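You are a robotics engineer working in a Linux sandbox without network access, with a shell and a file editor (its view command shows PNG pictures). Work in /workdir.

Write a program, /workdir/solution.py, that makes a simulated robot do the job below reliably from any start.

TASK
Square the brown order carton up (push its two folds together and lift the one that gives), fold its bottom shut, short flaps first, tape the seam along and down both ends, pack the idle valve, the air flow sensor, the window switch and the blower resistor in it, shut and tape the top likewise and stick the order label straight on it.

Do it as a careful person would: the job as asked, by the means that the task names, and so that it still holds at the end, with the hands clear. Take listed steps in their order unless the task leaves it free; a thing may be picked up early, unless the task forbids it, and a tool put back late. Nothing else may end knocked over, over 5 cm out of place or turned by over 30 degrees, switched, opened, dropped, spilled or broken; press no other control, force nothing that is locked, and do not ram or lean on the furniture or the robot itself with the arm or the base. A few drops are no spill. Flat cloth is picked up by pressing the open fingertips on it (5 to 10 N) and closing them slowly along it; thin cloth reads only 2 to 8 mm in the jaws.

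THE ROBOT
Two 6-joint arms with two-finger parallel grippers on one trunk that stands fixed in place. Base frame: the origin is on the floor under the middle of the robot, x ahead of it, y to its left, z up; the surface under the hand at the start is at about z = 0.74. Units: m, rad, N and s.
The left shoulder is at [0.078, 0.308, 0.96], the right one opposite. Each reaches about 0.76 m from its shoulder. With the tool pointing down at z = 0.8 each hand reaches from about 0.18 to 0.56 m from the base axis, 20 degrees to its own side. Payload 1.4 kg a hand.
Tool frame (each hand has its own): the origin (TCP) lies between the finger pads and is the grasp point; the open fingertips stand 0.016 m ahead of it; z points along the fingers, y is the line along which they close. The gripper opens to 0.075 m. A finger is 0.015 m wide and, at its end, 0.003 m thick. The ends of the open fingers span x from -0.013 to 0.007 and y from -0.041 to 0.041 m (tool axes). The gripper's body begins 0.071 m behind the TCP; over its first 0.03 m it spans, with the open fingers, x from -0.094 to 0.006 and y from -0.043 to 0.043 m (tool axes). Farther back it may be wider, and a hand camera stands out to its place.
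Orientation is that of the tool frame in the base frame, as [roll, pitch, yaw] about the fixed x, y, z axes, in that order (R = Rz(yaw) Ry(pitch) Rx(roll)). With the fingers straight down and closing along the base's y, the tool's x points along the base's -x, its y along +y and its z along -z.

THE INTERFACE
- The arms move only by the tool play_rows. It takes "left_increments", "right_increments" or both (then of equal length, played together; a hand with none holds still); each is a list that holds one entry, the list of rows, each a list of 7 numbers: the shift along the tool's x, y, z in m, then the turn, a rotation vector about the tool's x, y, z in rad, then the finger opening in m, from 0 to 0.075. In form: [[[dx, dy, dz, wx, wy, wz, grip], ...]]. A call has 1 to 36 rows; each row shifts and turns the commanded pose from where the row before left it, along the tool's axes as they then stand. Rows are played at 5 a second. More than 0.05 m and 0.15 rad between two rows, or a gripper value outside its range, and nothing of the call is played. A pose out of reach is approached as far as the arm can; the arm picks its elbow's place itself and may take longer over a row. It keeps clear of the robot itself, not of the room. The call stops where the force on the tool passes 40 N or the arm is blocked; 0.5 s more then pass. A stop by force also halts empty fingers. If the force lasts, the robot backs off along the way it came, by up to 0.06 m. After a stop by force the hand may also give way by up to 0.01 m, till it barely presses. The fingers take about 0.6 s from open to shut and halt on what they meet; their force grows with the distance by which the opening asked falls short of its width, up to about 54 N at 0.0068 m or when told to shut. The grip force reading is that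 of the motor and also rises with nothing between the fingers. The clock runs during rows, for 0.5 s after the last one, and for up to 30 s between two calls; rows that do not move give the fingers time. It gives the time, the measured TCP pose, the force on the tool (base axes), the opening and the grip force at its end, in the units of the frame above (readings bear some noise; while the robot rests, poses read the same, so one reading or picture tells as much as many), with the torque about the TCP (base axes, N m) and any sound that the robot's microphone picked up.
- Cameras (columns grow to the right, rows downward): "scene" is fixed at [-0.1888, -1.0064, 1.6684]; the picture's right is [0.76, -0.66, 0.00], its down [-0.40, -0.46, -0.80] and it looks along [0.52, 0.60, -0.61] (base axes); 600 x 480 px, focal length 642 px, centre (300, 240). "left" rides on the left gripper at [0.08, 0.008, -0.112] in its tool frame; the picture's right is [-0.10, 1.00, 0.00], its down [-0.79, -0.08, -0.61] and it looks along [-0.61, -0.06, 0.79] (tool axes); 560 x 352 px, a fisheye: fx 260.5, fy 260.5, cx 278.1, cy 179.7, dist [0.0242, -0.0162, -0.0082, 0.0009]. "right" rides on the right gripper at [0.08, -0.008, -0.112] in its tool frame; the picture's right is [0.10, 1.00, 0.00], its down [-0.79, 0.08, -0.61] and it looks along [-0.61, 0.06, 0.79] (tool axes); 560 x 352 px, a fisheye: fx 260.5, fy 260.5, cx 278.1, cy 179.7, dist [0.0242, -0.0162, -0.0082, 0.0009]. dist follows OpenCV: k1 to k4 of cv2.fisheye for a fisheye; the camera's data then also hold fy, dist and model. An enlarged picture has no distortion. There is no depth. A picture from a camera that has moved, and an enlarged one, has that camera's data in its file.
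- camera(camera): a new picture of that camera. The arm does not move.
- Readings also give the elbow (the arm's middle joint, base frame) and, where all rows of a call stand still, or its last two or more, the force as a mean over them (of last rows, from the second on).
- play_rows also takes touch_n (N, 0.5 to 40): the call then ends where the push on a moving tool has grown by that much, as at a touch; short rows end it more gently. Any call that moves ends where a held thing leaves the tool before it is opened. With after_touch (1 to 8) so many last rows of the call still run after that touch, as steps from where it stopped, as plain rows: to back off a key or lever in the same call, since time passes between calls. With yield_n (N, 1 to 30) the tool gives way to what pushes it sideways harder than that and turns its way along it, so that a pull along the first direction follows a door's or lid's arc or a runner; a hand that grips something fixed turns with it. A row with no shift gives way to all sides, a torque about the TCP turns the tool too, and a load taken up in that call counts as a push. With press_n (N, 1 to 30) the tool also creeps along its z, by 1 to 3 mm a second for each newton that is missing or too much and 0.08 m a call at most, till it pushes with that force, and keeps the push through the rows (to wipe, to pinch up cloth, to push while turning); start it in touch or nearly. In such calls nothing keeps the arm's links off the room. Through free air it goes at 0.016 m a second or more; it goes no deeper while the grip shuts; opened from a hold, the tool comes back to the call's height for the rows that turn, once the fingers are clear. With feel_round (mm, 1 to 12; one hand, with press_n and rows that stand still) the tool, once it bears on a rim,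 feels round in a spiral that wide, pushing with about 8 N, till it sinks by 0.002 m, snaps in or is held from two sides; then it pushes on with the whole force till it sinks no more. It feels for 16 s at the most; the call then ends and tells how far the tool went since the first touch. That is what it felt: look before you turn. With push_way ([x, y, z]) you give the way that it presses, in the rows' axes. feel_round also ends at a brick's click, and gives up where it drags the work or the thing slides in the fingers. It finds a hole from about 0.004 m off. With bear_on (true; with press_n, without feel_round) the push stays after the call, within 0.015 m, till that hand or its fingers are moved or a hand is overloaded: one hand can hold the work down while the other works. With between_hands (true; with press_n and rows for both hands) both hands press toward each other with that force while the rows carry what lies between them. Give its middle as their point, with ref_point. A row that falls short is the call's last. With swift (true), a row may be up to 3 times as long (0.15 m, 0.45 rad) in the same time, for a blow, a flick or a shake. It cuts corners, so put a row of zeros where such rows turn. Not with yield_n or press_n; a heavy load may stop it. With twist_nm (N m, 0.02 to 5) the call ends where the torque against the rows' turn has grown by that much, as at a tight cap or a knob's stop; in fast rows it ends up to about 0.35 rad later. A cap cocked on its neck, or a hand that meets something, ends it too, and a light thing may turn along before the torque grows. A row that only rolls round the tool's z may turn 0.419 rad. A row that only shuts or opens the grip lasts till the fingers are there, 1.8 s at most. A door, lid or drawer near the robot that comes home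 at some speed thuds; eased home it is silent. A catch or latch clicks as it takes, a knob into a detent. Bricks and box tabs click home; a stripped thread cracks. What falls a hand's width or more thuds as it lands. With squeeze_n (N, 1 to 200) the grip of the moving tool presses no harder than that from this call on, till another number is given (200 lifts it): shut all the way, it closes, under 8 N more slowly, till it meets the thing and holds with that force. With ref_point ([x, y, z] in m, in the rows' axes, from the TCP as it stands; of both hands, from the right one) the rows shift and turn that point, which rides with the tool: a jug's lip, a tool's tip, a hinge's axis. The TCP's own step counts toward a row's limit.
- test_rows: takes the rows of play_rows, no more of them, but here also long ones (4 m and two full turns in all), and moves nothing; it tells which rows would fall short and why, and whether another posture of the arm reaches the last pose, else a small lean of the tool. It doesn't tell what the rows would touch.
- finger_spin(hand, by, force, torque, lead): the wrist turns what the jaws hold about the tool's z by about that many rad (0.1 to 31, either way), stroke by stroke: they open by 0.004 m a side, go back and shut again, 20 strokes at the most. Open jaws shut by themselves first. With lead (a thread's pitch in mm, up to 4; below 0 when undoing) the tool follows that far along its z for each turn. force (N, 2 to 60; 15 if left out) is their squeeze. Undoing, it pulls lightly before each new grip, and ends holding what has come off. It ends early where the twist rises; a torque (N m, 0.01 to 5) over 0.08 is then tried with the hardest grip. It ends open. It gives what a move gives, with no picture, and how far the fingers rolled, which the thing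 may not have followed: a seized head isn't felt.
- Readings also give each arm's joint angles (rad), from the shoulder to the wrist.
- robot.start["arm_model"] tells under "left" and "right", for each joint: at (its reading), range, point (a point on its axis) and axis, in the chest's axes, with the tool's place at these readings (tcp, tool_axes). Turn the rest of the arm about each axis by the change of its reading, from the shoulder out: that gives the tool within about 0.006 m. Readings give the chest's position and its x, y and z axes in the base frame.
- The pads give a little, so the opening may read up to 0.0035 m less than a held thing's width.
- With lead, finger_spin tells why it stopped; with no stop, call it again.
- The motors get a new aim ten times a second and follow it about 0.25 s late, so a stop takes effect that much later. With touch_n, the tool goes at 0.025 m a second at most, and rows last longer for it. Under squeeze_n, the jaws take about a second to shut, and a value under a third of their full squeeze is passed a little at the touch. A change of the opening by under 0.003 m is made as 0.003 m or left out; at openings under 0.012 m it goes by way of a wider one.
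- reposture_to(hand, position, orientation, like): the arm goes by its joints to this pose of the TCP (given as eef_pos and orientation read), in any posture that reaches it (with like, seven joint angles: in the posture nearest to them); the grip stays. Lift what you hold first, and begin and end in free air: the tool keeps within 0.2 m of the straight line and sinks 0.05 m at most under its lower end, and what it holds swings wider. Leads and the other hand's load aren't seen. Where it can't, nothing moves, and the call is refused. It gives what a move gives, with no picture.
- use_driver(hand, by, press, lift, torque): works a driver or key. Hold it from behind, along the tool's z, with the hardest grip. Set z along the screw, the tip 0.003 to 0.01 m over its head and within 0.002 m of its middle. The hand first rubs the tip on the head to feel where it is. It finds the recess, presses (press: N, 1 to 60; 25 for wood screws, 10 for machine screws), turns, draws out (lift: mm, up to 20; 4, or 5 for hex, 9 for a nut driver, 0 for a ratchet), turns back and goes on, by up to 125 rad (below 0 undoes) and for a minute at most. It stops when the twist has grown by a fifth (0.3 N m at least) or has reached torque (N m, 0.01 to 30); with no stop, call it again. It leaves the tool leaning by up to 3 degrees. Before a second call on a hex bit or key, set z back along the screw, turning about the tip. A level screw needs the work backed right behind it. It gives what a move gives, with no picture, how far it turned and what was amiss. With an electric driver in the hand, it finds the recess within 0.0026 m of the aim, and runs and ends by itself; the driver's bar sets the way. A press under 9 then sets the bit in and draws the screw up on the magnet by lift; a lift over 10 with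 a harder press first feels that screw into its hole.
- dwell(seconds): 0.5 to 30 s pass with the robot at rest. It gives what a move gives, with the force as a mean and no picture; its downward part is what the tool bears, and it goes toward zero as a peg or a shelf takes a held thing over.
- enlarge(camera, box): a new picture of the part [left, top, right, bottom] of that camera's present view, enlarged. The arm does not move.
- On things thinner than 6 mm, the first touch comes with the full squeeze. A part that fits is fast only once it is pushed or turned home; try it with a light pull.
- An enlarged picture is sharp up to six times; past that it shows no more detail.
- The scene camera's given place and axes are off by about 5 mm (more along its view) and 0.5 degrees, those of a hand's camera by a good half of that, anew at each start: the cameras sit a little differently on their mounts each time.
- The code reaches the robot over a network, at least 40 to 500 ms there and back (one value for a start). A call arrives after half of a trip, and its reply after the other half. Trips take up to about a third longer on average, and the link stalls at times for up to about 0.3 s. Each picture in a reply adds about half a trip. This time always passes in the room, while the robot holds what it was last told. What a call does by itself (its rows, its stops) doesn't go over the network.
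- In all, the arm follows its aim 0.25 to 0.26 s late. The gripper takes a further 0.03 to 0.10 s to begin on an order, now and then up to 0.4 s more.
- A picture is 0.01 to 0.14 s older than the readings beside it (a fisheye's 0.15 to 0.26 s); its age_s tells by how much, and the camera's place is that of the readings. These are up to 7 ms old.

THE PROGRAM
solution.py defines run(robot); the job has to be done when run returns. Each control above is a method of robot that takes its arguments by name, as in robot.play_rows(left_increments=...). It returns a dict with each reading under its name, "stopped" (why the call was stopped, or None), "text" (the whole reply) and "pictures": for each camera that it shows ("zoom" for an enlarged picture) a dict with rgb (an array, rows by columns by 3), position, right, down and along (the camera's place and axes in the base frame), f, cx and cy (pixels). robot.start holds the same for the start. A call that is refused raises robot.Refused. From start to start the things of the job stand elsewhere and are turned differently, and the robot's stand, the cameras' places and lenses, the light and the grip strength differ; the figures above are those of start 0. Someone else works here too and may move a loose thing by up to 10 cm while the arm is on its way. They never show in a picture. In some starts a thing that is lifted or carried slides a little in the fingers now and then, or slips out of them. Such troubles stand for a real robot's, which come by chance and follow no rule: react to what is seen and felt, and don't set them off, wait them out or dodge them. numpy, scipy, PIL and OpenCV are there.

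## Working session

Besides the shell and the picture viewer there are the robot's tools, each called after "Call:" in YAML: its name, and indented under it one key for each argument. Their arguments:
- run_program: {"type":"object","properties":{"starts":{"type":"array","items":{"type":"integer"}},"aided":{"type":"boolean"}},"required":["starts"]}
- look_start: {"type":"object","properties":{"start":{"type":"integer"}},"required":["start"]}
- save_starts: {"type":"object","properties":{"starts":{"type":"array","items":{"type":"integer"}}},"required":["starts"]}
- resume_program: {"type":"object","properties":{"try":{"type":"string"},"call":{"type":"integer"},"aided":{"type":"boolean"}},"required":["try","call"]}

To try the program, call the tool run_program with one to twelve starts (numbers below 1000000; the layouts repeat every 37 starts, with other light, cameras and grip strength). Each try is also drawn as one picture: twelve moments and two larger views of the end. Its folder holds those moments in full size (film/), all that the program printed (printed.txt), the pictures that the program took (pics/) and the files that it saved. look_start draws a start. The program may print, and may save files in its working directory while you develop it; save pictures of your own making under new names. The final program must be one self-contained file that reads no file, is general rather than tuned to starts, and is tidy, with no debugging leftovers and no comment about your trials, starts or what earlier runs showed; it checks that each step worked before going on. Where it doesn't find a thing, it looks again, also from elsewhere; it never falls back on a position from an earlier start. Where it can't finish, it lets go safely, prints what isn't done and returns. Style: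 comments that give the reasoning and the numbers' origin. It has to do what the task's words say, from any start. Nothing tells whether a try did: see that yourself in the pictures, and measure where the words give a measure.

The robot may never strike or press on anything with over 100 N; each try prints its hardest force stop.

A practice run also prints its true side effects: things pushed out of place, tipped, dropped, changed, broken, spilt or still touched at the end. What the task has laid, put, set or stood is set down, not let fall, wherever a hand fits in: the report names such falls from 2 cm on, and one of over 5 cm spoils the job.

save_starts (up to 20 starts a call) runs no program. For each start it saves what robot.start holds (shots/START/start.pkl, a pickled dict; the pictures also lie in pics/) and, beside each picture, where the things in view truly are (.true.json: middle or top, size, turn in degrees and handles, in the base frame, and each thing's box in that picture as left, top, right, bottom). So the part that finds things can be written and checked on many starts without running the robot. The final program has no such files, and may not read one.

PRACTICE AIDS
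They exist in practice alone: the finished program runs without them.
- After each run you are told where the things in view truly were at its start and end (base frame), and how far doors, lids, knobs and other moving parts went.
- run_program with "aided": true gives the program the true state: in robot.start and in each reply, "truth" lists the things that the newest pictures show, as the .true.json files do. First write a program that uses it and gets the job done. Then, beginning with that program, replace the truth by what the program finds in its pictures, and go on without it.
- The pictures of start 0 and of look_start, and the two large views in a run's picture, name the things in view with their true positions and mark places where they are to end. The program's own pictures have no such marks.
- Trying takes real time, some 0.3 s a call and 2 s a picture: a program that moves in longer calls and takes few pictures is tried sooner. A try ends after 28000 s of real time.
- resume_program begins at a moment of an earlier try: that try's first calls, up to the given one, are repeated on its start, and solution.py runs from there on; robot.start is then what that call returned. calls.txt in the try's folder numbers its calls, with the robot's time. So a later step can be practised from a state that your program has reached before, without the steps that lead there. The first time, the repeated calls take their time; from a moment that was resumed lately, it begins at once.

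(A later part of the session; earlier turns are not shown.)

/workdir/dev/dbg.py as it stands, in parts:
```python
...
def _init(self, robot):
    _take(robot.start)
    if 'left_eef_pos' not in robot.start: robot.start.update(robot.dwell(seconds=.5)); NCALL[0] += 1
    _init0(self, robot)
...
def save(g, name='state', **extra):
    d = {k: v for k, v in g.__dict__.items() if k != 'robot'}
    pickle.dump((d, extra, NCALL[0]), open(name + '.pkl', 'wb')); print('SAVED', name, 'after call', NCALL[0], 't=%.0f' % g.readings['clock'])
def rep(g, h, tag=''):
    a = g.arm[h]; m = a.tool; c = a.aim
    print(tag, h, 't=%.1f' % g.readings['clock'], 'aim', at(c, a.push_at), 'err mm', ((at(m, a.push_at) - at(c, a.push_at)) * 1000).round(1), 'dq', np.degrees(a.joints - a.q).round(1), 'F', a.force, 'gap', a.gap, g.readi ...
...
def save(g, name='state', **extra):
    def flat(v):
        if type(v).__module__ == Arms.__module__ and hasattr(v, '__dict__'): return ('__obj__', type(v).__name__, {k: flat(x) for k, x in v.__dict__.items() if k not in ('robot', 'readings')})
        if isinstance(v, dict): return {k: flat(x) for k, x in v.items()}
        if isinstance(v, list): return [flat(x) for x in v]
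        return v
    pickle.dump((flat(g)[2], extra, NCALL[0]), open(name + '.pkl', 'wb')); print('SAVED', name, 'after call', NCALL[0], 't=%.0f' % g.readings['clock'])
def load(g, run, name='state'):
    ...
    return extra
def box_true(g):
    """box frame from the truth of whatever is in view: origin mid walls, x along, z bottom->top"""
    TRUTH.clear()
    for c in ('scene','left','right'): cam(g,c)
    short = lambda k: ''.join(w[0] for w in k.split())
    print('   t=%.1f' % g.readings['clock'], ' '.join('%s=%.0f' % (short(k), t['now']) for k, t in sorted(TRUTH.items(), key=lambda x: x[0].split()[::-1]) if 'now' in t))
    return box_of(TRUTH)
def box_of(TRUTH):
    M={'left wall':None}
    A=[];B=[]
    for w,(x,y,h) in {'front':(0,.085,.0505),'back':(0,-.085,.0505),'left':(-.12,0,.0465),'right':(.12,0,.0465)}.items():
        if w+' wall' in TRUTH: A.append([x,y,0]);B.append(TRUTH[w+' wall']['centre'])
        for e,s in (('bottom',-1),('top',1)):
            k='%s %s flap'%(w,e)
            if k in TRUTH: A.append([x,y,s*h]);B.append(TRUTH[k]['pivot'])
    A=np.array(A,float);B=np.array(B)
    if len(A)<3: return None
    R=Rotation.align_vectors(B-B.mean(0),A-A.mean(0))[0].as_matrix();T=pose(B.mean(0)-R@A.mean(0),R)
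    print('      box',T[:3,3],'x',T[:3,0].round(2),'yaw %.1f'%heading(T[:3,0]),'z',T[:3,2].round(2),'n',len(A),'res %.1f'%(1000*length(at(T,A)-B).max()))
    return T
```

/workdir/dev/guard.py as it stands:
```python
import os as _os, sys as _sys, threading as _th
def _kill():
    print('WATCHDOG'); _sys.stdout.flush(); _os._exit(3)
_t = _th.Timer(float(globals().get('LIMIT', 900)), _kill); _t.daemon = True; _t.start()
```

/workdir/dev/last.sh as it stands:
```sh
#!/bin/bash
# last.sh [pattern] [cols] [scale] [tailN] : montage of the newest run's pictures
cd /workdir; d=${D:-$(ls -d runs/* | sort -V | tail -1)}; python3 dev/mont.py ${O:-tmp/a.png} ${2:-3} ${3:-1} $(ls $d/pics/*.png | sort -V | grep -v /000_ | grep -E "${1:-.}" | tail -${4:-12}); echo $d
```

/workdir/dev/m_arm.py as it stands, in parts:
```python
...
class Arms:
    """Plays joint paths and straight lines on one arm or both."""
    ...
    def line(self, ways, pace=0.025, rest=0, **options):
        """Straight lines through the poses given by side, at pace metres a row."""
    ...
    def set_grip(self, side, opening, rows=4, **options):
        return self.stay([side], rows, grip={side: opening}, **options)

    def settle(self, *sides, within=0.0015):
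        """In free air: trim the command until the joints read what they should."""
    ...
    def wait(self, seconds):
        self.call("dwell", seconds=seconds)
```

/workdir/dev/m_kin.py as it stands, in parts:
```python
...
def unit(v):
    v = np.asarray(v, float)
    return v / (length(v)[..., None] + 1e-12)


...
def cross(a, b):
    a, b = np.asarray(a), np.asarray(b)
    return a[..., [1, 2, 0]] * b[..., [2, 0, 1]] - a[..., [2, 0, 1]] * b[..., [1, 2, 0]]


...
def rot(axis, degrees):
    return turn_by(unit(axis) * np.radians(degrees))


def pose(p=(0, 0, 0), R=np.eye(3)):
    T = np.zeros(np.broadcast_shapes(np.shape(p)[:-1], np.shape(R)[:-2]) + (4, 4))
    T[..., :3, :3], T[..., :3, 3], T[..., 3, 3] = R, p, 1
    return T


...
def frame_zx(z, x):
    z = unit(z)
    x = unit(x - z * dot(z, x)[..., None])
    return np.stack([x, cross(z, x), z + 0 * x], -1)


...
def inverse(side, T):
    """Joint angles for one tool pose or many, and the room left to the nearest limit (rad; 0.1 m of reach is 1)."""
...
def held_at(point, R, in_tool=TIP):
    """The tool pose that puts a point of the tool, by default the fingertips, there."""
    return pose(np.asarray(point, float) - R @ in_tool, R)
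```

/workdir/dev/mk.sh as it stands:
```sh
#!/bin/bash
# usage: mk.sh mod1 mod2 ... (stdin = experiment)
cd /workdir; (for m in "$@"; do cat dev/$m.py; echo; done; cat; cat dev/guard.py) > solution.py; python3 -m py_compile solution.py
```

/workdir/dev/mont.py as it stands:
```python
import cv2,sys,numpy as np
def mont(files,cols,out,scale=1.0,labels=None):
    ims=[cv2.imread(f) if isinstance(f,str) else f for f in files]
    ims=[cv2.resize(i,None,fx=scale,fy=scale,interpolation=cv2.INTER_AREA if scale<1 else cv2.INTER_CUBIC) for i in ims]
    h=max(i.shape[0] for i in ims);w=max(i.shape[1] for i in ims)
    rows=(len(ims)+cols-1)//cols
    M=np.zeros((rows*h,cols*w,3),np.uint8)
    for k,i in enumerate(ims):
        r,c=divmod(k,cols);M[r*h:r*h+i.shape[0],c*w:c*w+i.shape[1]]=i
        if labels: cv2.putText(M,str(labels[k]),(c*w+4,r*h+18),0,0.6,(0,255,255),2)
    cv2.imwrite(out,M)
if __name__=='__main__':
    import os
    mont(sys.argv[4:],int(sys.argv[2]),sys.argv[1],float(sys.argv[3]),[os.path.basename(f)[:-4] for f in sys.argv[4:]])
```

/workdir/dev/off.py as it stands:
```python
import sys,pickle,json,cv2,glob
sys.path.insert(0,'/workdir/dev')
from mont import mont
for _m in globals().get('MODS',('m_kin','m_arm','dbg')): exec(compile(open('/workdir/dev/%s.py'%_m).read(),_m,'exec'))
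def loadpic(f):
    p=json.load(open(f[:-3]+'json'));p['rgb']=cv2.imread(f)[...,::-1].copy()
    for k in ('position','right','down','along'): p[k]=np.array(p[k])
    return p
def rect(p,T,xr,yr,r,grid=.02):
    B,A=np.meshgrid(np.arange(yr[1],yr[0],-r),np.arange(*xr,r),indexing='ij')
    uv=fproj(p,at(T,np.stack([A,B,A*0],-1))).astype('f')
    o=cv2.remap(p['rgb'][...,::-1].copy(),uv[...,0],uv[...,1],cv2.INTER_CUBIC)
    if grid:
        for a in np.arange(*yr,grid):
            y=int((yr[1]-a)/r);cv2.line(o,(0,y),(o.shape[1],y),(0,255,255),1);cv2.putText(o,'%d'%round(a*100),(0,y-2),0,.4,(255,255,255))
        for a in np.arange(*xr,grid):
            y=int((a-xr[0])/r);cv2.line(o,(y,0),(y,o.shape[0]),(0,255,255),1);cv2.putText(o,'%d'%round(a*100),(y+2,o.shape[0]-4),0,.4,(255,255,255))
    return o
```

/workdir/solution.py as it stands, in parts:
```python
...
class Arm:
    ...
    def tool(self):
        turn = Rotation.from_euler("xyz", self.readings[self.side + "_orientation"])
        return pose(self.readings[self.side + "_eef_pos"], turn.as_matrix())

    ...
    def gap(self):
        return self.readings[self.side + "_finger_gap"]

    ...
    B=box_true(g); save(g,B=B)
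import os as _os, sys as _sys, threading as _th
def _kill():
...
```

View /workdir/tmp/a.png

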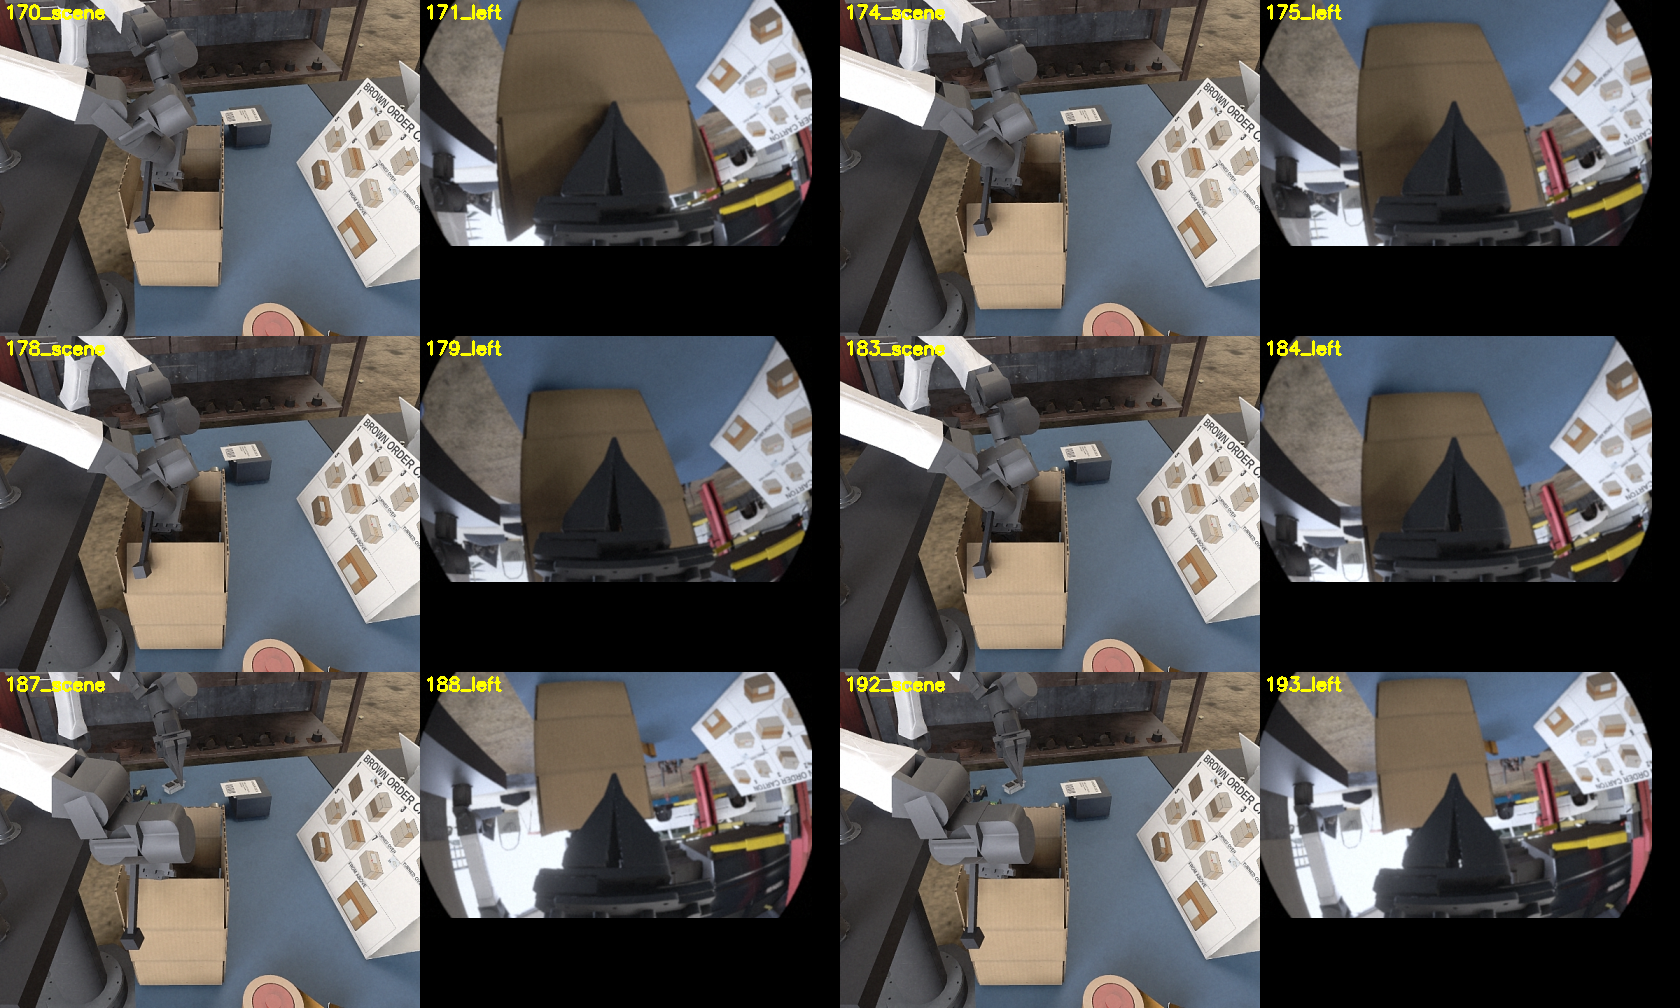

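```bash
cd /workdir && dev/mk.sh m_kin m_arm m_body dbg x_gun <<'E'
def run(robot):
    g=Arms(robot); e=load(g,'023_start12'); R=g.arm['right']; L=g.arm['left']
    B=e['B']; u=rot(Z,-88)@X;v=cross(Z,u); c=B[:3,3]+(.0465+.004)*Z
    def P(h,a,r=.055,off=.006):
        k=np.radians(a); lean=np.radians(np.interp(a,[0,90,135],[55,35,25])); s=1 if h=='right' else -1
        d=-s*u*np.sin(k)+Z*np.cos(k); n=s*u*np.cos(k)+Z*np.sin(k)
        return held_at(c+s*.12*u+r*d+off*n,frame_zx(-s*u*np.sin(lean)-Z*np.cos(lean)+.3*v,s*u-.3*v))
    g.line({'right':[pose(.04*Z)@P('right',0,off=.03),P('right',0,off=.03)],'left':P('left',0,-.012,.03)}); g.line({'right':P('right',0),'left':P('left',0,-.012)},pace=.008)
    for h in ('right','left'):
        if h=='left': g.line({h:[P(h,0,-.012,.02),P(h,0,off=.02),P(h,0)]},pace=.012)
        for a in (45,90): g.line({h:[P(h,a-30),P(h,a-15),P(h,a)]},pace=.008);box_true(g)
    for a in (115,135): g.line({h:P(h,a) for h in SIDES},pace=.008);box_true(g)
    rep(g,'right');rep(g,'left')
    def up(): g.line({h:[P(h,90,.05,.03),P(h,30,.04,.05)] for h in SIDES},pace=.015)
    g.wait(15);box_true(g);up();box_true(g);g.wait(5)
    B=box_true(g); save(g,B=B)
E
```

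```text
(no output)
```

Call:
resume_program:
  try: "023_start12"
  call: 129
  aided: true

```text
start 12: the program ran to its end; ended at 183 s after 39 calls; force stops 0; side effects: none; picture: runs/025_start12/film.png
truly, at the start (base frame, m): idle valve middle [0.483, 0.214, 0.759], turned 80.0 degrees; brown order carton inside top [0.418, 0.004, 0.829], turned -80.0 degrees; air flow sensor middle [0.234, 0.353, 0.754], turned 81.0 degrees; window switch middle [0.346, 0.389, 0.756], turned 45.0 degrees; blower resistor middle [0.275, 0.27, 0.756], turned 174.0 degrees; order label middle [0.566, 0.279, 0.816], turned -80.0 degrees; brown order carton front bottom flap middle [0.37, -0.005, 0.743], turned to 0.0 degrees (shut 90.0, open 0.0); brown order carton left bottom flap middle [0.367, 0.03, 0.749], turned to 0.0 degrees (shut 90.0, open 0.0); brown order carton back bottom flap middle [0.4, -0.172, 0.752], turned to 0.0 degrees (shut 90.0, open 0.0); brown order carton left wall middle [0.456, 0.046, 0.749], turned to 2.0 degrees (shut 90.0, open 0.0); brown order carton right bottom flap middle [0.41, -0.206, 0.746], turned to -0.0 degrees (shut 90.0, open 0.0); brown order carton back wall middle [0.492, -0.155, 0.752], turned to 178.0 degrees (shut 90.0, open 0.0); brown order carton right wall middle [0.498, -0.19, 0.746], turned to 2.0 degrees (shut 90.0, open 0.0); brown order carton left top flap middle [0.544, 0.062, 0.749], turned to 0.0 degrees (shut 90.0, open 0.0); brown order carton front top flap middle [0.554, 0.028, 0.743], turned to 0.0 degrees (shut 90.0, open 0.0); label feeder middle [0.592, 0.284, 0.778], turned -80.0 degrees
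truly, at the end (base frame, m): brown order carton middle [0.317, -0.083, 0.877], turned -122.0 degrees; air flow sensor middle [0.234, 0.353, 0.754], turned 81.0 degrees; window switch middle [0.346, 0.389, 0.756], turned 45.0 degrees; order label middle [0.566, 0.28, 0.816], turned -80.0 degrees; brown order carton left bottom flap middle [0.462, -0.013, 0.967], turned to 1.5 degrees (shut 90.0, open 0.0); brown order carton right bottom flap middle [0.335, -0.214, 0.967], turned to 5.7 degrees (shut 90.0, open 0.0); brown order carton left wall middle [0.462, -0.011, 0.877], turned to 100.6 degrees (shut 90.0, open 0.0); brown order carton back bottom flap middle [0.48, -0.147, 0.971], turned to -1.4 degrees (shut 90.0, open 0.0); brown order carton right wall middle [0.333, -0.218, 0.877], turned to 100.6 degrees (shut 90.0, open 0.0); brown order carton front bottom flap middle [0.316, -0.082, 0.971], turned to -1.4 degrees (shut 90.0, open 0.0); brown order carton back wall middle [0.478, -0.147, 0.877], turned to 79.4 degrees (shut 90.0, open 0.0); brown order carton left top flap middle [0.463, -0.01, 0.787], turned to -1.4 degrees (shut 90.0, open 0.0); brown order carton right top flap middle [0.333, -0.218, 0.787], turned to -0.0 degrees (shut 90.0, open 0.0); brown order carton front top flap middle [0.317, -0.082, 0.783], turned to -0.2 degrees (shut 90.0, open 0.0); brown order carton back top flap middle [0.474, -0.144, 0.783], turned to 6.4 degrees (shut 90.0, open 0.0); red tape gun middle [0.554, -0.42, 0.77], turned 20.0 degrees
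truly, parts that move: brown order carton front bottom flap turns from 90 (shut) to 0 (open) degrees: 0 at the start, -9.6 to 1 on the way, -1.4 at the end; brown order carton left bottom flap turns from 90 (shut) to 0 (open) degrees: 0 at the start, 0 to 6.5 on the way, 1.5 at the end; brown order carton back bottom flap turns from 90 (shut) to 0 (open) degrees: 0 at the start, -3.3 to 0.1 on the way, -1.4 at the end; brown order carton left wall turns from 90 (shut) to 0 (open) degrees: 2 at the start, 2 to 135 on the way, 100.6 at the end; brown order carton right bottom flap turns from 90 (shut) to 0 (open) degrees: -0 at the start, -0 to 16.3 on the way, 5.7 at the end; brown order carton back wall turns from 90 (shut) to 0 (open) degrees: 178 at the start, 45 to 178 on the way, 79.4 at the end; brown order carton right wall turns from 90 (shut) to 0 (open) degrees: 2 at the start, 2 to 135 on the way, 100.6 at the end; brown order carton left top flap turns from 90 (shut) to 0 (open) degrees: 0 at the start, -10.7 to 1.2 on the way, -1.4 at the end
   t=145.7 bbf=0 fbf=1 lbf=4 rbf=16 btf=-0 ftf=1 ltf=1 rtf=-0 bw=88 lw=92 rw=92
      box [ 0.4075 -0.1079  0.8789] x [ 0.02 -1.    0.02] yaw -89.1 z [ 0.   -0.02 -1.  ] n 11 res 3.9
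   t=147.8 bbf=-0 fbf=-4 lbf=2 rbf=9 btf=-0 ftf=0 ltf=1 rtf=-0 bw=51 lw=129 rw=129
      box [ 0.3833 -0.0801  0.8774] x [-0.29 -0.96 -0.  ] yaw -107.1 z [-0.  0. -1.] n 11 res 44.2
   t=152.5 bbf=-2 fbf=-4 lbf=5 rbf=8 btf=2 ftf=0 ltf=0 rtf=-0 bw=45 lw=135 rw=135
      box [ 0.4026 -0.0839  0.8774] x [-0.45 -0.89 -0.  ] yaw -116.7 z [-0.  0. -1.] n 11 res 50.5
   t=154.6 bbf=-3 fbf=-5 lbf=6 rbf=8 btf=9 ftf=-1 ltf=-4 rtf=-0 bw=45 lw=135 rw=135
      box [ 0.4166 -0.0967  0.877 ] x [-0.51 -0.86 -0.  ] yaw -120.6 z [-0.01  0.01 -1.  ] n 11 res 50.6
   t=156.0 bbf=-3 fbf=-7 lbf=6 rbf=11 btf=13 ftf=-7 ltf=-7 rtf=-0 bw=45 lw=135 rw=135
      box [ 0.4249 -0.1056  0.876 ] x [-0.5  -0.87 -0.  ] yaw -120.0 z [-0.01  0.01 -1.  ] n 11 res 50.4
   t=157.5 bbf=-3 fbf=-9 lbf=4 rbf=14 btf=18 ftf=-12 ltf=-11 rtf=0 bw=45 lw=135 rw=135
      box [ 0.4305 -0.1107  0.8744] x [-0.5  -0.87 -0.  ] yaw -120.0 z [-0.01  0.01 -1.  ] n 11 res 50.4
 right t=157.5 aim [ 0.4085 -0.1938  0.8932] err mm [ 32.  -20.1  42.1] dq [-3.3 -3.6 -2.9 -2.  -1.4  1.5] F [ -3.8 -13.   19.1] gap 0.0 44.0
 left t=157.5 aim [ 0.4031 -0.0402  0.8932] err mm [34.9 16.2 61.7] dq [ 2.6 -5.2 -3.2  0.9  4.1  0.8] F [-4.9 15.1 16.7] gap 0.0 42.2
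   t=173.4 bbf=-3 fbf=-10 lbf=4 rbf=15 btf=18 ftf=-11 ltf=-11 rtf=0 bw=45 lw=135 rw=135
      box [ 0.4309 -0.111   0.8744] x [-0.5  -0.87 -0.  ] yaw -120.0 z [-0.01  0.01 -1.  ] n 11 res 50.8
   t=176.6 bbf=-1 fbf=-1 lbf=2 rbf=6 btf=6 ftf=-0 ltf=-1 rtf=-0 bw=79 lw=101 rw=101
      box [ 0.3981 -0.1139  0.8771] x [-0.48 -0.88  0.  ] yaw -118.9 z [-0.  0. -1.] n 11 res 12.3
   t=182.4 bbf=-1 fbf=-1 lbf=2 rbf=6 btf=6 ftf=-0 ltf=-1 rtf=-0 bw=79 lw=101 rw=101
      box [ 0.3981 -0.1139  0.8771] x [-0.48 -0.88  0.  ] yaw -118.9 z [-0.  0. -1.] n 11 res 12.3
SAVED state after call 168 t=182
```

```bash
cd /workdir && dev/mk.sh m_kin m_arm m_body dbg x_gun <<'E'
def run(robot):
    g=Arms(robot); e=load(g,'023_start12'); R=g.arm['right']; L=g.arm['left']
    B=e['B']
    def P(h,a,r=None,off=.006):
        if r is None: r=np.interp(a,[-15,0,15,30,90,135],[.078,.072,.063,.058,.058,.055])
        k=np.radians(a); lean=np.radians(np.interp(a,[0,90,135],[45,35,25])); s=1 if h=='right' else -1
        d=-s*u*np.sin(k)+Z*np.cos(k); n=s*u*np.cos(k)+Z*np.sin(k)
        return held_at(c+s*.12*u+r*d+off*n,frame_zx(-s*u*np.sin(lean)-Z*np.cos(lean)+.3*v,s*u-.3*v))
    for h in ('right','left'):
        u=unit(B[:3,0]*[1,1,0]);v=cross(Z,u); c=B[:3,3]+(.0465+.004)*Z
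        g.line({h:[pose(.03*Z)@P(h,-15,off=.02),P(h,-15)]})
        for a in (15,45,90,135): g.line({h:[P(h,b) for b in {15:(0,15),45:(30,45)}.get(a,(a-30,a-15,a))]},pace=.008);B=box_true(g)
        rep(g,h)
        if h=='left': g.wait(15)
        g.line({h:[P(h,90,.05,.03),P(h,30,.06,.05),P(h,-10,.08,.05)]},pace=.015);B=box_true(g)
    g.wait(5)
    B=box_true(g); save(g,B=B)
E
```

```text
(no output)
```

Call:
resume_program:
  try: "023_start12"
  call: 129
  aided: true

```text
start 12: the program ran to its end; ended at 192 s after 47 calls; force stops 0; side effects: none; picture: runs/026_start12/film.png
truly, at the start (base frame, m): idle valve middle [0.483, 0.214, 0.759], turned 80.0 degrees; brown order carton inside top [0.418, 0.004, 0.829], turned -80.0 degrees; air flow sensor middle [0.234, 0.353, 0.754], turned 81.0 degrees; window switch middle [0.346, 0.389, 0.756], turned 45.0 degrees; blower resistor middle [0.275, 0.27, 0.756], turned 174.0 degrees; order label middle [0.566, 0.279, 0.816], turned -80.0 degrees; brown order carton front bottom flap middle [0.37, -0.005, 0.743], turned to 0.0 degrees (shut 90.0, open 0.0); brown order carton left bottom flap middle [0.367, 0.03, 0.749], turned to 0.0 degrees (shut 90.0, open 0.0); brown order carton back bottom flap middle [0.4, -0.172, 0.752], turned to 0.0 degrees (shut 90.0, open 0.0); brown order carton left wall middle [0.456, 0.046, 0.749], turned to 2.0 degrees (shut 90.0, open 0.0); brown order carton right bottom flap middle [0.41, -0.206, 0.746], turned to -0.0 degrees (shut 90.0, open 0.0); brown order carton back wall middle [0.492, -0.155, 0.752], turned to 178.0 degrees (shut 90.0, open 0.0); brown order carton right wall middle [0.498, -0.19, 0.746], turned to 2.0 degrees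 (shut 90.0, open 0.0); brown order carton left top flap middle [0.544, 0.062, 0.749], turned to 0.0 degrees (shut 90.0, open 0.0); brown order carton front top flap middle [0.554, 0.028, 0.743], turned to 0.0 degrees (shut 90.0, open 0.0); label feeder middle [0.592, 0.284, 0.778], turned -80.0 degrees
truly, at the end (base frame, m): brown order carton middle [0.328, -0.168, 0.877], turned -88.0 degrees; idle valve middle [0.483, 0.223, 0.759], turned 93.0 degrees; air flow sensor middle [0.234, 0.353, 0.754], turned 81.0 degrees; window switch middle [0.346, 0.389, 0.756], turned 45.0 degrees; order label middle [0.566, 0.28, 0.816], turned -80.0 degrees; brown order carton right bottom flap middle [0.419, -0.281, 0.967], turned to 7.5 degrees (shut 90.0, open 0.0); brown order carton right wall middle [0.419, -0.286, 0.877], turned to 90.2 degrees (shut 90.0, open 0.0); brown order carton front bottom flap middle [0.329, -0.168, 0.971], turned to 1.0 degrees (shut 90.0, open 0.0); brown order carton back bottom flap middle [0.502, -0.161, 0.971], turned to 0.1 degrees (shut 90.0, open 0.0); brown order carton left bottom flap middle [0.411, -0.043, 0.967], turned to 1.0 degrees (shut 90.0, open 0.0); brown order carton back wall middle [0.502, -0.161, 0.877], turned to 89.8 degrees (shut 90.0, open 0.0); brown order carton right top flap middle [0.419, -0.286, 0.787], turned to -0.0 degrees (shut 90.0, open 0.0); brown order carton left wall middle [0.411, -0.043, 0.877], turned to 90.2 degrees (shut 90.0, open 0.0); brown order carton front top flap middle [0.328, -0.168, 0.783], turned to -0.6 degrees (shut 90.0, open 0.0); brown order carton left top flap middle [0.411, -0.044, 0.787], turned to 1.2 degrees (shut 90.0, open 0.0); brown order carton back top flap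 middle [0.501, -0.161, 0.783], turned to 1.4 degrees (shut 90.0, open 0.0)
truly, parts that move: brown order carton front bottom flap turns from 90 (shut) to 0 (open) degrees: 0 at the start, 0 to 1 on the way, 1 at the end; brown order carton left bottom flap turns from 90 (shut) to 0 (open) degrees: 0 at the start, 0 to 3.5 on the way, 1 at the end; brown order carton back bottom flap turns from 90 (shut) to 0 (open) degrees: 0 at the start, 0 to 0.1 on the way, 0.1 at the end; brown order carton left wall turns from 90 (shut) to 0 (open) degrees: 2 at the start, 2 to 94.1 on the way, 90.2 at the end; brown order carton right bottom flap turns from 90 (shut) to 0 (open) degrees: -0 at the start, -0 to 21.7 on the way, 7.5 at the end; brown order carton back wall turns from 90 (shut) to 0 (open) degrees: 178 at the start, 85.9 to 178 on the way, 89.8 at the end; brown order carton right wall turns from 90 (shut) to 0 (open) degrees: 2 at the start, 2 to 94.1 on the way, 90.2 at the end; brown order carton left top flap turns from 90 (shut) to 0 (open) degrees: 0 at the start, 0 to 1.2 on the way, 1.2 at the end
   t=144.3 bbf=0 fbf=1 lbf=-0 rbf=0 btf=-1 ftf=2 ltf=1 rtf=-0 bw=89 lw=91 rw=91
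      box [ 0.4037 -0.0976  0.8774] x [-0.01 -1.   -0.  ] yaw -90.8 z [-0.  0. -1.] n 11 res 2.4
   t=146.2 bbf=0 fbf=1 lbf=-0 rbf=1 btf=-1 ftf=2 ltf=1 rtf=-0 bw=90 lw=90 rw=90
      box [ 0.4037 -0.0704  0.8774] x [-0.02 -1.   -0.  ] yaw -90.9 z [-0.  0. -1.] n 11 res 2.0
   t=148.3 bbf=0 fbf=1 lbf=1 rbf=9 btf=-0 ftf=1 ltf=1 rtf=-0 bw=91 lw=89 rw=89
      box [ 0.4053 -0.0556  0.8774] x [-0.02 -1.    0.  ] yaw -91.1 z [-0.  0. -1.] n 11 res 2.5
   t=150.4 bbf=0 fbf=1 lbf=2 rbf=22 btf=2 ftf=-1 ltf=1 rtf=-0 bw=92 lw=88 rw=88
      box [ 0.4097 -0.0541  0.8774] x [-0.02 -1.    0.  ] yaw -91.0 z [-0.  0. -1.] n 11 res 2.4
 right t=150.4 aim [ 0.4071 -0.1939  0.8932] err mm [12.8 10.2 23.9] dq [-0.4 -2.2 -1.2 -1.7  2.8  0.9] F [-3.4 -4.  11.4] gap 0.0 44.3
   t=154.2 bbf=0 fbf=1 lbf=2 rbf=8 btf=1 ftf=-1 ltf=1 rtf=-0 bw=91 lw=89 rw=89
      box [ 0.4079 -0.0541  0.8774] x [-0.02 -1.    0.  ] yaw -91.1 z [-0.  0. -1.] n 11 res 2.5
   t=160.1 bbf=0 fbf=1 lbf=2 rbf=8 btf=1 ftf=-1 ltf=1 rtf=-0 bw=91 lw=89 rw=89
      box [ 0.4072 -0.0619  0.8774] x [-0.01 -1.    0.  ] yaw -90.8 z [-0.  0. -1.] n 11 res 2.8
   t=162.0 bbf=0 fbf=1 lbf=2 rbf=8 btf=1 ftf=-1 ltf=1 rtf=-0 bw=92 lw=88 rw=88
      box [ 0.4077 -0.0901  0.8774] x [-0.01 -1.    0.  ] yaw -90.5 z [-0.  0. -1.] n 11 res 2.3
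   t=164.1 bbf=0 fbf=1 lbf=4 rbf=8 btf=1 ftf=-1 ltf=1 rtf=-0 bw=91 lw=89 rw=89
      box [ 0.4102 -0.1251  0.8774] x [ 0. -1.  0.] yaw -89.9 z [-0. -0. -1.] n 11 res 2.6
   t=166.1 bbf=0 fbf=1 lbf=1 rbf=8 btf=1 ftf=-1 ltf=1 rtf=-0 bw=90 lw=90 rw=90
      box [ 0.4152 -0.1645  0.8774] x [ 0.04 -1.   -0.  ] yaw -88.0 z [-0. -0. -1.] n 11 res 2.3
 left t=166.1 aim [0.4094 0.0227 0.8932] err mm [-0.3 -0.6  2.1] dq [ 0.1  0.2 -0.9  1.  -0.3 -0.1] F [-1.6  3.1  0.9] gap 0.0 42.4
   t=185.6 bbf=0 fbf=1 lbf=1 rbf=8 btf=1 ftf=-1 ltf=1 rtf=-0 bw=90 lw=90 rw=90
      box [ 0.4152 -0.1645  0.8774] x [ 0.04 -1.   -0.  ] yaw -88.0 z [-0. -0. -1.] n 11 res 2.3
   t=191.4 bbf=0 fbf=1 lbf=1 rbf=8 btf=1 ftf=-1 ltf=1 rtf=-0 bw=90 lw=90 rw=90
      box [ 0.4152 -0.1645  0.8774] x [ 0.04 -1.   -0.  ] yaw -88.0 z [-0. -0. -1.] n 11 res 2.3
SAVED state after call 176 t=191
```

```bash
cd /workdir && cat > dev/x_fold.py <<'E'
def fold_path(hinge,inw,R_of,angles,over=.024,press=.007):
    """R_of(a) -> (R, slope of the finger edge in the fold plane, deg)"""
    out=[]
    for a in angles:
        R,sl=R_of(max(a,0)); k=np.radians(max(a,0)); d=inw*np.sin(k)+Z*np.cos(k); n=-inw*np.cos(k)+Z*np.sin(k)
        e=np.radians(min(sl,90-a))
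        dr=.02 if a<0 else -np.interp(a,[0,25,60],[press,press,0])
        p=hinge+(.085+dr)*d-over*(inw*np.cos(e)+Z*np.sin(e))+.002*n
        out.append((p,R))
    return out
E
dev/mk.sh m_kin m_arm m_body dbg x_gun x_fold <<'E'
def run(robot):
    g=Arms(robot); e=load(g,'023_start12'); R=g.arm['right']; L=g.arm['left']
    B=e['B']; c=B[:3,3]; u=rot(Z,-89)@X
    T=held_at(c+.122*u+.112*Z,frame_zx(-Z+.2*X,cross(u,Z)))
    g.line({'right':[pose(.07*Z)@R.aim,pose(.05*Z)@T,T],'left':pose([-.04,.12,.05])@L.aim},grip={'right':.05,'left':.075})
    g.set_grip('right',0,6,squeeze_n=20); rep(g,'right')
    g.line({'right':[pose(c+[0,-.0004*a,0],rot(Z,-a))@pose(-c)@T for a in (15,30,45,60,72)]},pace=.012)
    g.set_grip('right',.04);g.line({'right':pose(.06*Z)@R.aim});B=box_true(g); save(g,'turned',B=B)
    for s in (1,-1):
        u=unit(B[:3,0]*[1,1,0]);v=cross(Z,u); c=B[:3,3]+(.0465+.004)*Z
        if s==1:
            def R_of(a):
                l=np.interp(a,[0,60,90,135],[-8,-8,10,20]); return frame_zx(-Z-u*np.tan(np.radians(l)),u),45+l
            off=np.array([-.008,0,.016])
        else:
            def R_of(a):
                l=np.interp(a,[0,45,90,135],[35,38,55,72]); return frame_zx(-u-Z*np.tan(np.radians(l)),u),l
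            off=np.array([.007,0,.016])
        P=lambda A:[held_at(p,Q,off) for p,Q in fold_path(c+s*.12*u,-s*u,R_of,A)]
        g.line({'right':P([-1])},grip={'right':0});g.settle('right')
        for A in ([0],[8,15],[30,45],[60,75,90],[105,120,135]): g.line({'right':P(A)},pace=.008);rep(g,'right');B=box_true(g)
        if s==-1: g.wait(15)
        g.line({'right':[pose(.03*Z)@P([90])[0],pose(.1*Z)@P([70])[0]]},pace=.015);B=box_true(g)
    save(g,B=B)
E
```

```text
(no output)
```

Call:
resume_program:
  try: "023_start12"
  call: 129
  aided: true

```text
start 12: the program crashed; ended at 139 s after 0 calls; force stops 0; side effects: none; picture: runs/027_start12/film.png
truly, at the start (base frame, m): idle valve middle [0.483, 0.214, 0.759], turned 80.0 degrees; brown order carton inside top [0.418, 0.004, 0.829], turned -80.0 degrees; air flow sensor middle [0.234, 0.353, 0.754], turned 81.0 degrees; window switch middle [0.346, 0.389, 0.756], turned 45.0 degrees; blower resistor middle [0.275, 0.27, 0.756], turned 174.0 degrees; order label middle [0.566, 0.279, 0.816], turned -80.0 degrees; brown order carton front bottom flap middle [0.37, -0.005, 0.743], turned to 0.0 degrees (shut 90.0, open 0.0); brown order carton left bottom flap middle [0.367, 0.03, 0.749], turned to 0.0 degrees (shut 90.0, open 0.0); brown order carton back bottom flap middle [0.4, -0.172, 0.752], turned to 0.0 degrees (shut 90.0, open 0.0); brown order carton left wall middle [0.456, 0.046, 0.749], turned to 2.0 degrees (shut 90.0, open 0.0); brown order carton right bottom flap middle [0.41, -0.206, 0.746], turned to -0.0 degrees (shut 90.0, open 0.0); brown order carton back wall middle [0.492, -0.155, 0.752], turned to 178.0 degrees (shut 90.0, open 0.0); brown order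 carton right wall middle [0.498, -0.19, 0.746], turned to 2.0 degrees (shut 90.0, open 0.0); brown order carton left top flap middle [0.544, 0.062, 0.749], turned to 0.0 degrees (shut 90.0, open 0.0); brown order carton front top flap middle [0.554, 0.028, 0.743], turned to 0.0 degrees (shut 90.0, open 0.0); label feeder middle [0.592, 0.284, 0.778], turned -80.0 degrees
truly, at the end (base frame, m): brown order carton middle [0.319, -0.123, 0.877], turned -90.0 degrees; idle valve middle [0.483, 0.223, 0.759], turned 93.0 degrees; air flow sensor middle [0.234, 0.353, 0.754], turned 81.0 degrees; blower resistor middle [0.275, 0.27, 0.756], turned 174.0 degrees; order label middle [0.566, 0.28, 0.816], turned -80.0 degrees; brown order carton right bottom flap middle [0.406, -0.239, 0.967], turned to 0.0 degrees (shut 90.0, open 0.0); brown order carton left bottom flap middle [0.406, 0.005, 0.967], turned to -0.0 degrees (shut 90.0, open 0.0); brown order carton left wall middle [0.406, 0.005, 0.877], turned to 94.1 degrees (shut 90.0, open 0.0); brown order carton right wall middle [0.406, -0.239, 0.877], turned to 94.1 degrees (shut 90.0, open 0.0); brown order carton left top flap middle [0.406, 0.004, 0.787], turned to 1.2 degrees (shut 90.0, open 0.0); brown order carton right top flap middle [0.406, -0.239, 0.787], turned to -0.0 degrees (shut 90.0, open 0.0); brown order carton front bottom flap middle [0.32, -0.123, 0.971], turned to 1.0 degrees (shut 90.0, open 0.0); brown order carton back bottom flap middle [0.492, -0.111, 0.971], turned to 0.1 degrees (shut 90.0, open 0.0); brown order carton back wall middle [0.492, -0.111, 0.877], turned to 85.9 degrees (shut 90.0, open 0.0); brown order carton front top flap middle [0.32, -0.123, 0.783], turned to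 1.6 degrees (shut 90.0, open 0.0); red tape gun middle [0.554, -0.42, 0.77], turned 20.0 degrees
truly, parts that move: brown order carton front bottom flap turns from 90 (shut) to 0 (open) degrees: 0 at the start, 0 to 1 on the way, 1 at the end; brown order carton left bottom flap turns from 90 (shut) to 0 (open) degrees: 0 at the start, 0 to 0 on the way, -0 at the end; brown order carton back bottom flap turns from 90 (shut) to 0 (open) degrees: 0 at the start, 0 to 0.1 on the way, 0.1 at the end; brown order carton left wall turns from 90 (shut) to 0 (open) degrees: 2 at the start, 2 to 94.1 on the way, 94.1 at the end; brown order carton right bottom flap turns from 90 (shut) to 0 (open) degrees: -0 at the start, -0 to -0 on the way, 0 at the end; brown order carton back wall turns from 90 (shut) to 0 (open) degrees: 178 at the start, 85.9 to 178 on the way, 85.9 at the end; brown order carton right wall turns from 90 (shut) to 0 (open) degrees: 2 at the start, 2 to 94.1 on the way, 94.1 at the end; brown order carton left top flap turns from 90 (shut) to 0 (open) degrees: 0 at the start, 0 to 1.2 on the way, 1.2 at the end
Traceback (most recent call last):
  File "solution.py", line 479, in run
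    g.line({'right':[pose(.07*Z)@R.aim,pose(.05*Z)@T,T],'left':pose([-.04,.12,.05])@L.aim},grip={'right':.05,'left':.075})
    ~~~~~~^^^^^^^^^^^^^^^^^^^^^^^^^^^^^^^^^^^^^^^^^^^^^^^^^^^^^^^^^^^^^^^^^^^^^^^^^^^^^^^^^^^^^^^^^^^^^^^^^^^^^^^^^^^^^^^^
  File "solution.py", line 287, in line
    raise Failed("the %s arm cannot reach" % side)
<run_path>.Failed: the right arm cannot reach
```

```bash
cd /workdir && head -22 runs/027*/printed.txt | cut -c1-170;  dev/last.sh 'left' 4 .7 16
```

```text
Traceback (most recent call last):
  File "solution.py", line 479, in run
    g.line({'right':[pose(.07*Z)@R.aim,pose(.05*Z)@T,T],'left':pose([-.04,.12,.05])@L.aim},grip={'right':.05,'left':.075})
    ~~~~~~^^^^^^^^^^^^^^^^^^^^^^^^^^^^^^^^^^^^^^^^^^^^^^^^^^^^^^^^^^^^^^^^^^^^^^^^^^^^^^^^^^^^^^^^^^^^^^^^^^^^^^^^^^^^^^^^
  File "solution.py", line 287, in line
    raise Failed("the %s arm cannot reach" % side)
<run_path>.Failed: the right arm cannot reach
runs/027_start12Traceback (most recent call last):
  File "/workdir/dev/mont.py", line 14, in <module>
    mont(sys.argv[4:],int(sys.argv[2]),sys.argv[1],float(sys.argv[3]),[os.path.basename(f)[:-4] for f in sys.argv[4:]])
    ~~~~^^^^^^^^^^^^^^^^^^^^^^^^^^^^^^^^^^^^^^^^^^^^^^^^^^^^^^^^^^^^^^^^^^^^^^^^^^^^^^^^^^^^^^^^^^^^^^^^^^^^^^^^^^^^^^^
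  File "/workdir/dev/mont.py", line 5, in mont
    h=max(i.shape[0] for i in ims);w=max(i.shape[1] for i in ims)
ValueError: max() iterable argument is empty
```

View /workdir/tmp/a.png

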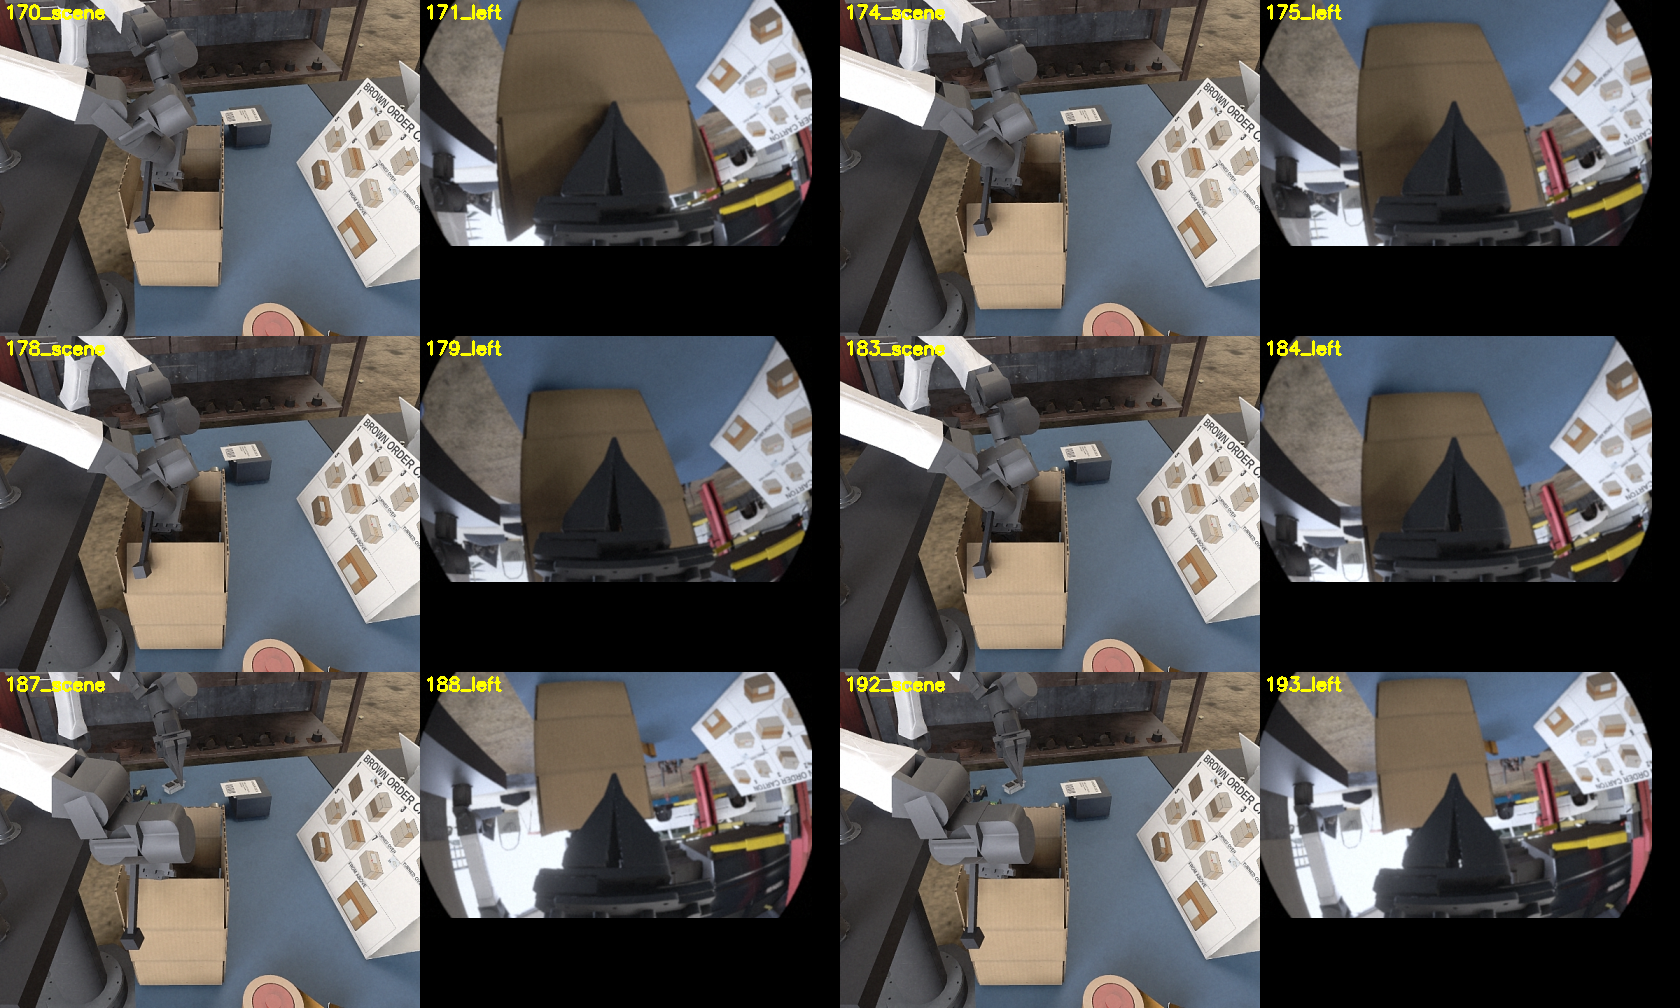

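```bash
cd /workdir && cat > tmp/t.py <<'E'
MODS=('m_kin','m_arm','m_body','dbg','lay');exec(open('dev/off.py').read())
for q6 in (0,90):
  print('q6',q6,'least outward lean (deg) for room>0.05; rows z of tip, cols r',np.arange(.2,.66,.05))
  for z in (.75,.85,.9,.95,1.0,1.04):
    row=[]
    for r in np.arange(.2,.66,.05):
        ok=[l for l in range(-60,90,2) if inverse('right',held_at([.06+r,-.3,z],rot(Y,-l)@frame_zx(-Z,-X)@rot(Z,q6)))[1]>.05]
        row.append(ok[0] if ok else None)
    print(z,row)
E
python3 tmp/t.py
```

```text
q6 0 least outward lean (deg) for room>0.05; rows z of tip, cols r [0.2  0.25 0.3  0.35 0.4  0.45 0.5  0.55 0.6  0.65]
0.75 [-56, -46, -36, -28, -18, -8, 4, 16, 26, 38]
0.85 [-44, -34, -26, -18, -10, -2, 8, 20, 30, 42]
0.9 [-32, -24, -18, -12, -4, 4, 12, 24, 34, 44]
0.95 [-16, -14, -8, -4, 2, 10, 18, 28, 38, 48]
1.0 [0, 0, 2, 6, 10, 16, 24, 34, 44, 52]
1.04 [12, 10, 10, 12, 16, 22, 30, 38, 48, 58]
q6 90 least outward lean (deg) for room>0.05; rows z of tip, cols r [0.2  0.25 0.3  0.35 0.4  0.45 0.5  0.55 0.6  0.65]
0.75 [-58, -48, -40, -32, -24, -16, -6, 6, 18, 30]
0.85 [-42, -34, -28, -22, -16, -8, 0, 10, 20, 32]
0.9 [-30, -24, -20, -14, -10, -2, 4, 14, 24, 36]
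0.95 [-14, -12, -10, -6, -2, 4, 10, 18, 28, 40]
1.0 [2, 0, 0, 2, 6, 10, 16, 24, 34, 44]
1.04 [12, 10, 8, 10, 12, 16, 22, 30, 38, 48]
```

```bash
cd /workdir && cat > dev/dry.py <<'E'
import pickle,sys,io,contextlib,os,traceback
src=open('/workdir/solution.py').read(); src=src[:src.index('import os as _os')] if 'import os as _os' in src else src
ns={'__name__':'sol'}; exec(compile(src,'/workdir/solution.py','exec'),ns); np=ns['np']
st=pickle.load(open('/workdir/shots/%s/start.pkl'%(sys.argv[1] if len(sys.argv)>1 else 12),'rb'))
class Fake:
    start=st
    class Refused(Exception): pass
low=[]
def call(self,control,**a):
    for h,arm in self.arm.items():
        T=arm.aim; self.readings[h+'_eef_pos']=T[:3,3]; self.readings[h+'_orientation']=ns['Rotation'].from_matrix(T[:3,:3]).as_euler('xyz'); self.readings[h+'_finger_gap']=arm.grip
    return dict(self.readings,stopped=None,text='',pictures=dict(st['pictures'],zoom=st['pictures']['scene']))
ns['Arms'].call=call; ns['save']=lambda *a,**k:None
play0=ns['Arms'].play
def play(self,paths,**k):
    for h,p in paths.items():
        q,m=ns['inverse'](h,ns['forward'](h,np.array(p)))
        if m.min()<.03: low.append('line %d %s room %.2f q %s'%([f for f in traceback.extract_stack() if f.name=='run'][-1].lineno,h,m.min(),np.degrees(q[m.argmin()]).round()))
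    return play0(self,paths,**k)
ns['Arms'].play=play
load0=ns['load']; E={}
def load(*a,**k): E.update(load0(*a,**k)); return E
ns['load']=load; ns['box_true']=lambda g,guess=None:E.__setitem__('B',guess if guess is not None else E['B']) or E['B']
try:
    with contextlib.redirect_stdout(io.StringIO()): ns['run'](Fake())
    print('dry ok')
except Exception: print(traceback.format_exc()[-900:])
print('\n'.join(low))
E
sed -i 's/^def box_true(g):/def box_true(g,guess=None):/' dev/dbg.py
dev/mk.sh m_kin m_arm m_body dbg x_gun x_fold <<'E'
def run(robot):
    g=Arms(robot); e=load(g,'023_start12'); R=g.arm['right']; L=g.arm['left']
    B=e['B']; c=B[:3,3]; u=rot(Z,-89)@X
    def T(a,dz=0):
        w=rot(Z,-a)@u; v=cross(Z,w)
        return held_at(c+[0,-.0004*a,0]+.122*w+(.112+dz)*Z,frame_zx(-Z+.6*v-.15*w*(dz>0)*(a>0),-v))
    g.line({'right':[pose([-.03,0,.05])@R.aim,T(0,.04),T(0)],'left':pose([-.06,.12,.03])@L.aim},grip={'right':.05,'left':.075})
    g.set_grip('right',0,6,squeeze_n=20); rep(g,'right')
    g.line({'right':[T(a) for a in (15,30,45,60,72)]},pace=.012)
    g.set_grip('right',.04);g.line({'right':T(72,.04)});B=box_true(g,pose(c+[0,-.03,0],rot(Z,-72)@B[:3,:3])); save(g,'turned',B=B)
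    for s in (1,-1):
        u=unit(B[:3,0]*[1,1,0]);v=cross(Z,u); c=B[:3,3]+(.0465+.004)*Z
        if s==1:
            def R_of(a):
                l=np.interp(a,[0,60,90,135],[8,5,10,20]); return frame_zx(-Z-u*np.tan(np.radians(l)),u),45+l
            off=np.array([-.008,0,.016])
        else:
            def R_of(a):
                l=np.interp(a,[0,45,90,135],[35,38,55,72]); return frame_zx(-u-Z*np.tan(np.radians(l)),u),l
            off=np.array([.007,0,.016])
        P=lambda A:[held_at(p,Q,off) for p,Q in fold_path(c+s*.12*u,-s*u,R_of,A)]
        g.line({'right':[pose(.015*Z)@P([-1])[0]]+P([-1])},grip={'right':0});g.settle('right')
        for A in ([0,8,15],[30,45],[60,75,90],[105,120,135]): g.line({'right':P(A)},pace=.008);rep(g,'right');B=box_true(g)
        if s==-1: g.wait(15)
        g.line({'right':[pose(.03*Z)@P([90])[0],pose(.1*Z)@P([90])[0]]},pace=.015);B=box_true(g)
    save(g,B=B)
E
python3 dev/dry.py
```

```text
dry ok
line 481 right room -0.00 q [-21.  24.  75.  88.  46. -35.]
line 483 right room -0.00 q [ 38.   2.  98.  88. -30. 109.]
line 484 right room 0.00 q [ 38.   3.  97.  88. -29. 112.]
line 484 right room 0.00 q [ 40.  -3.  94.  88. -31. 115.]
```

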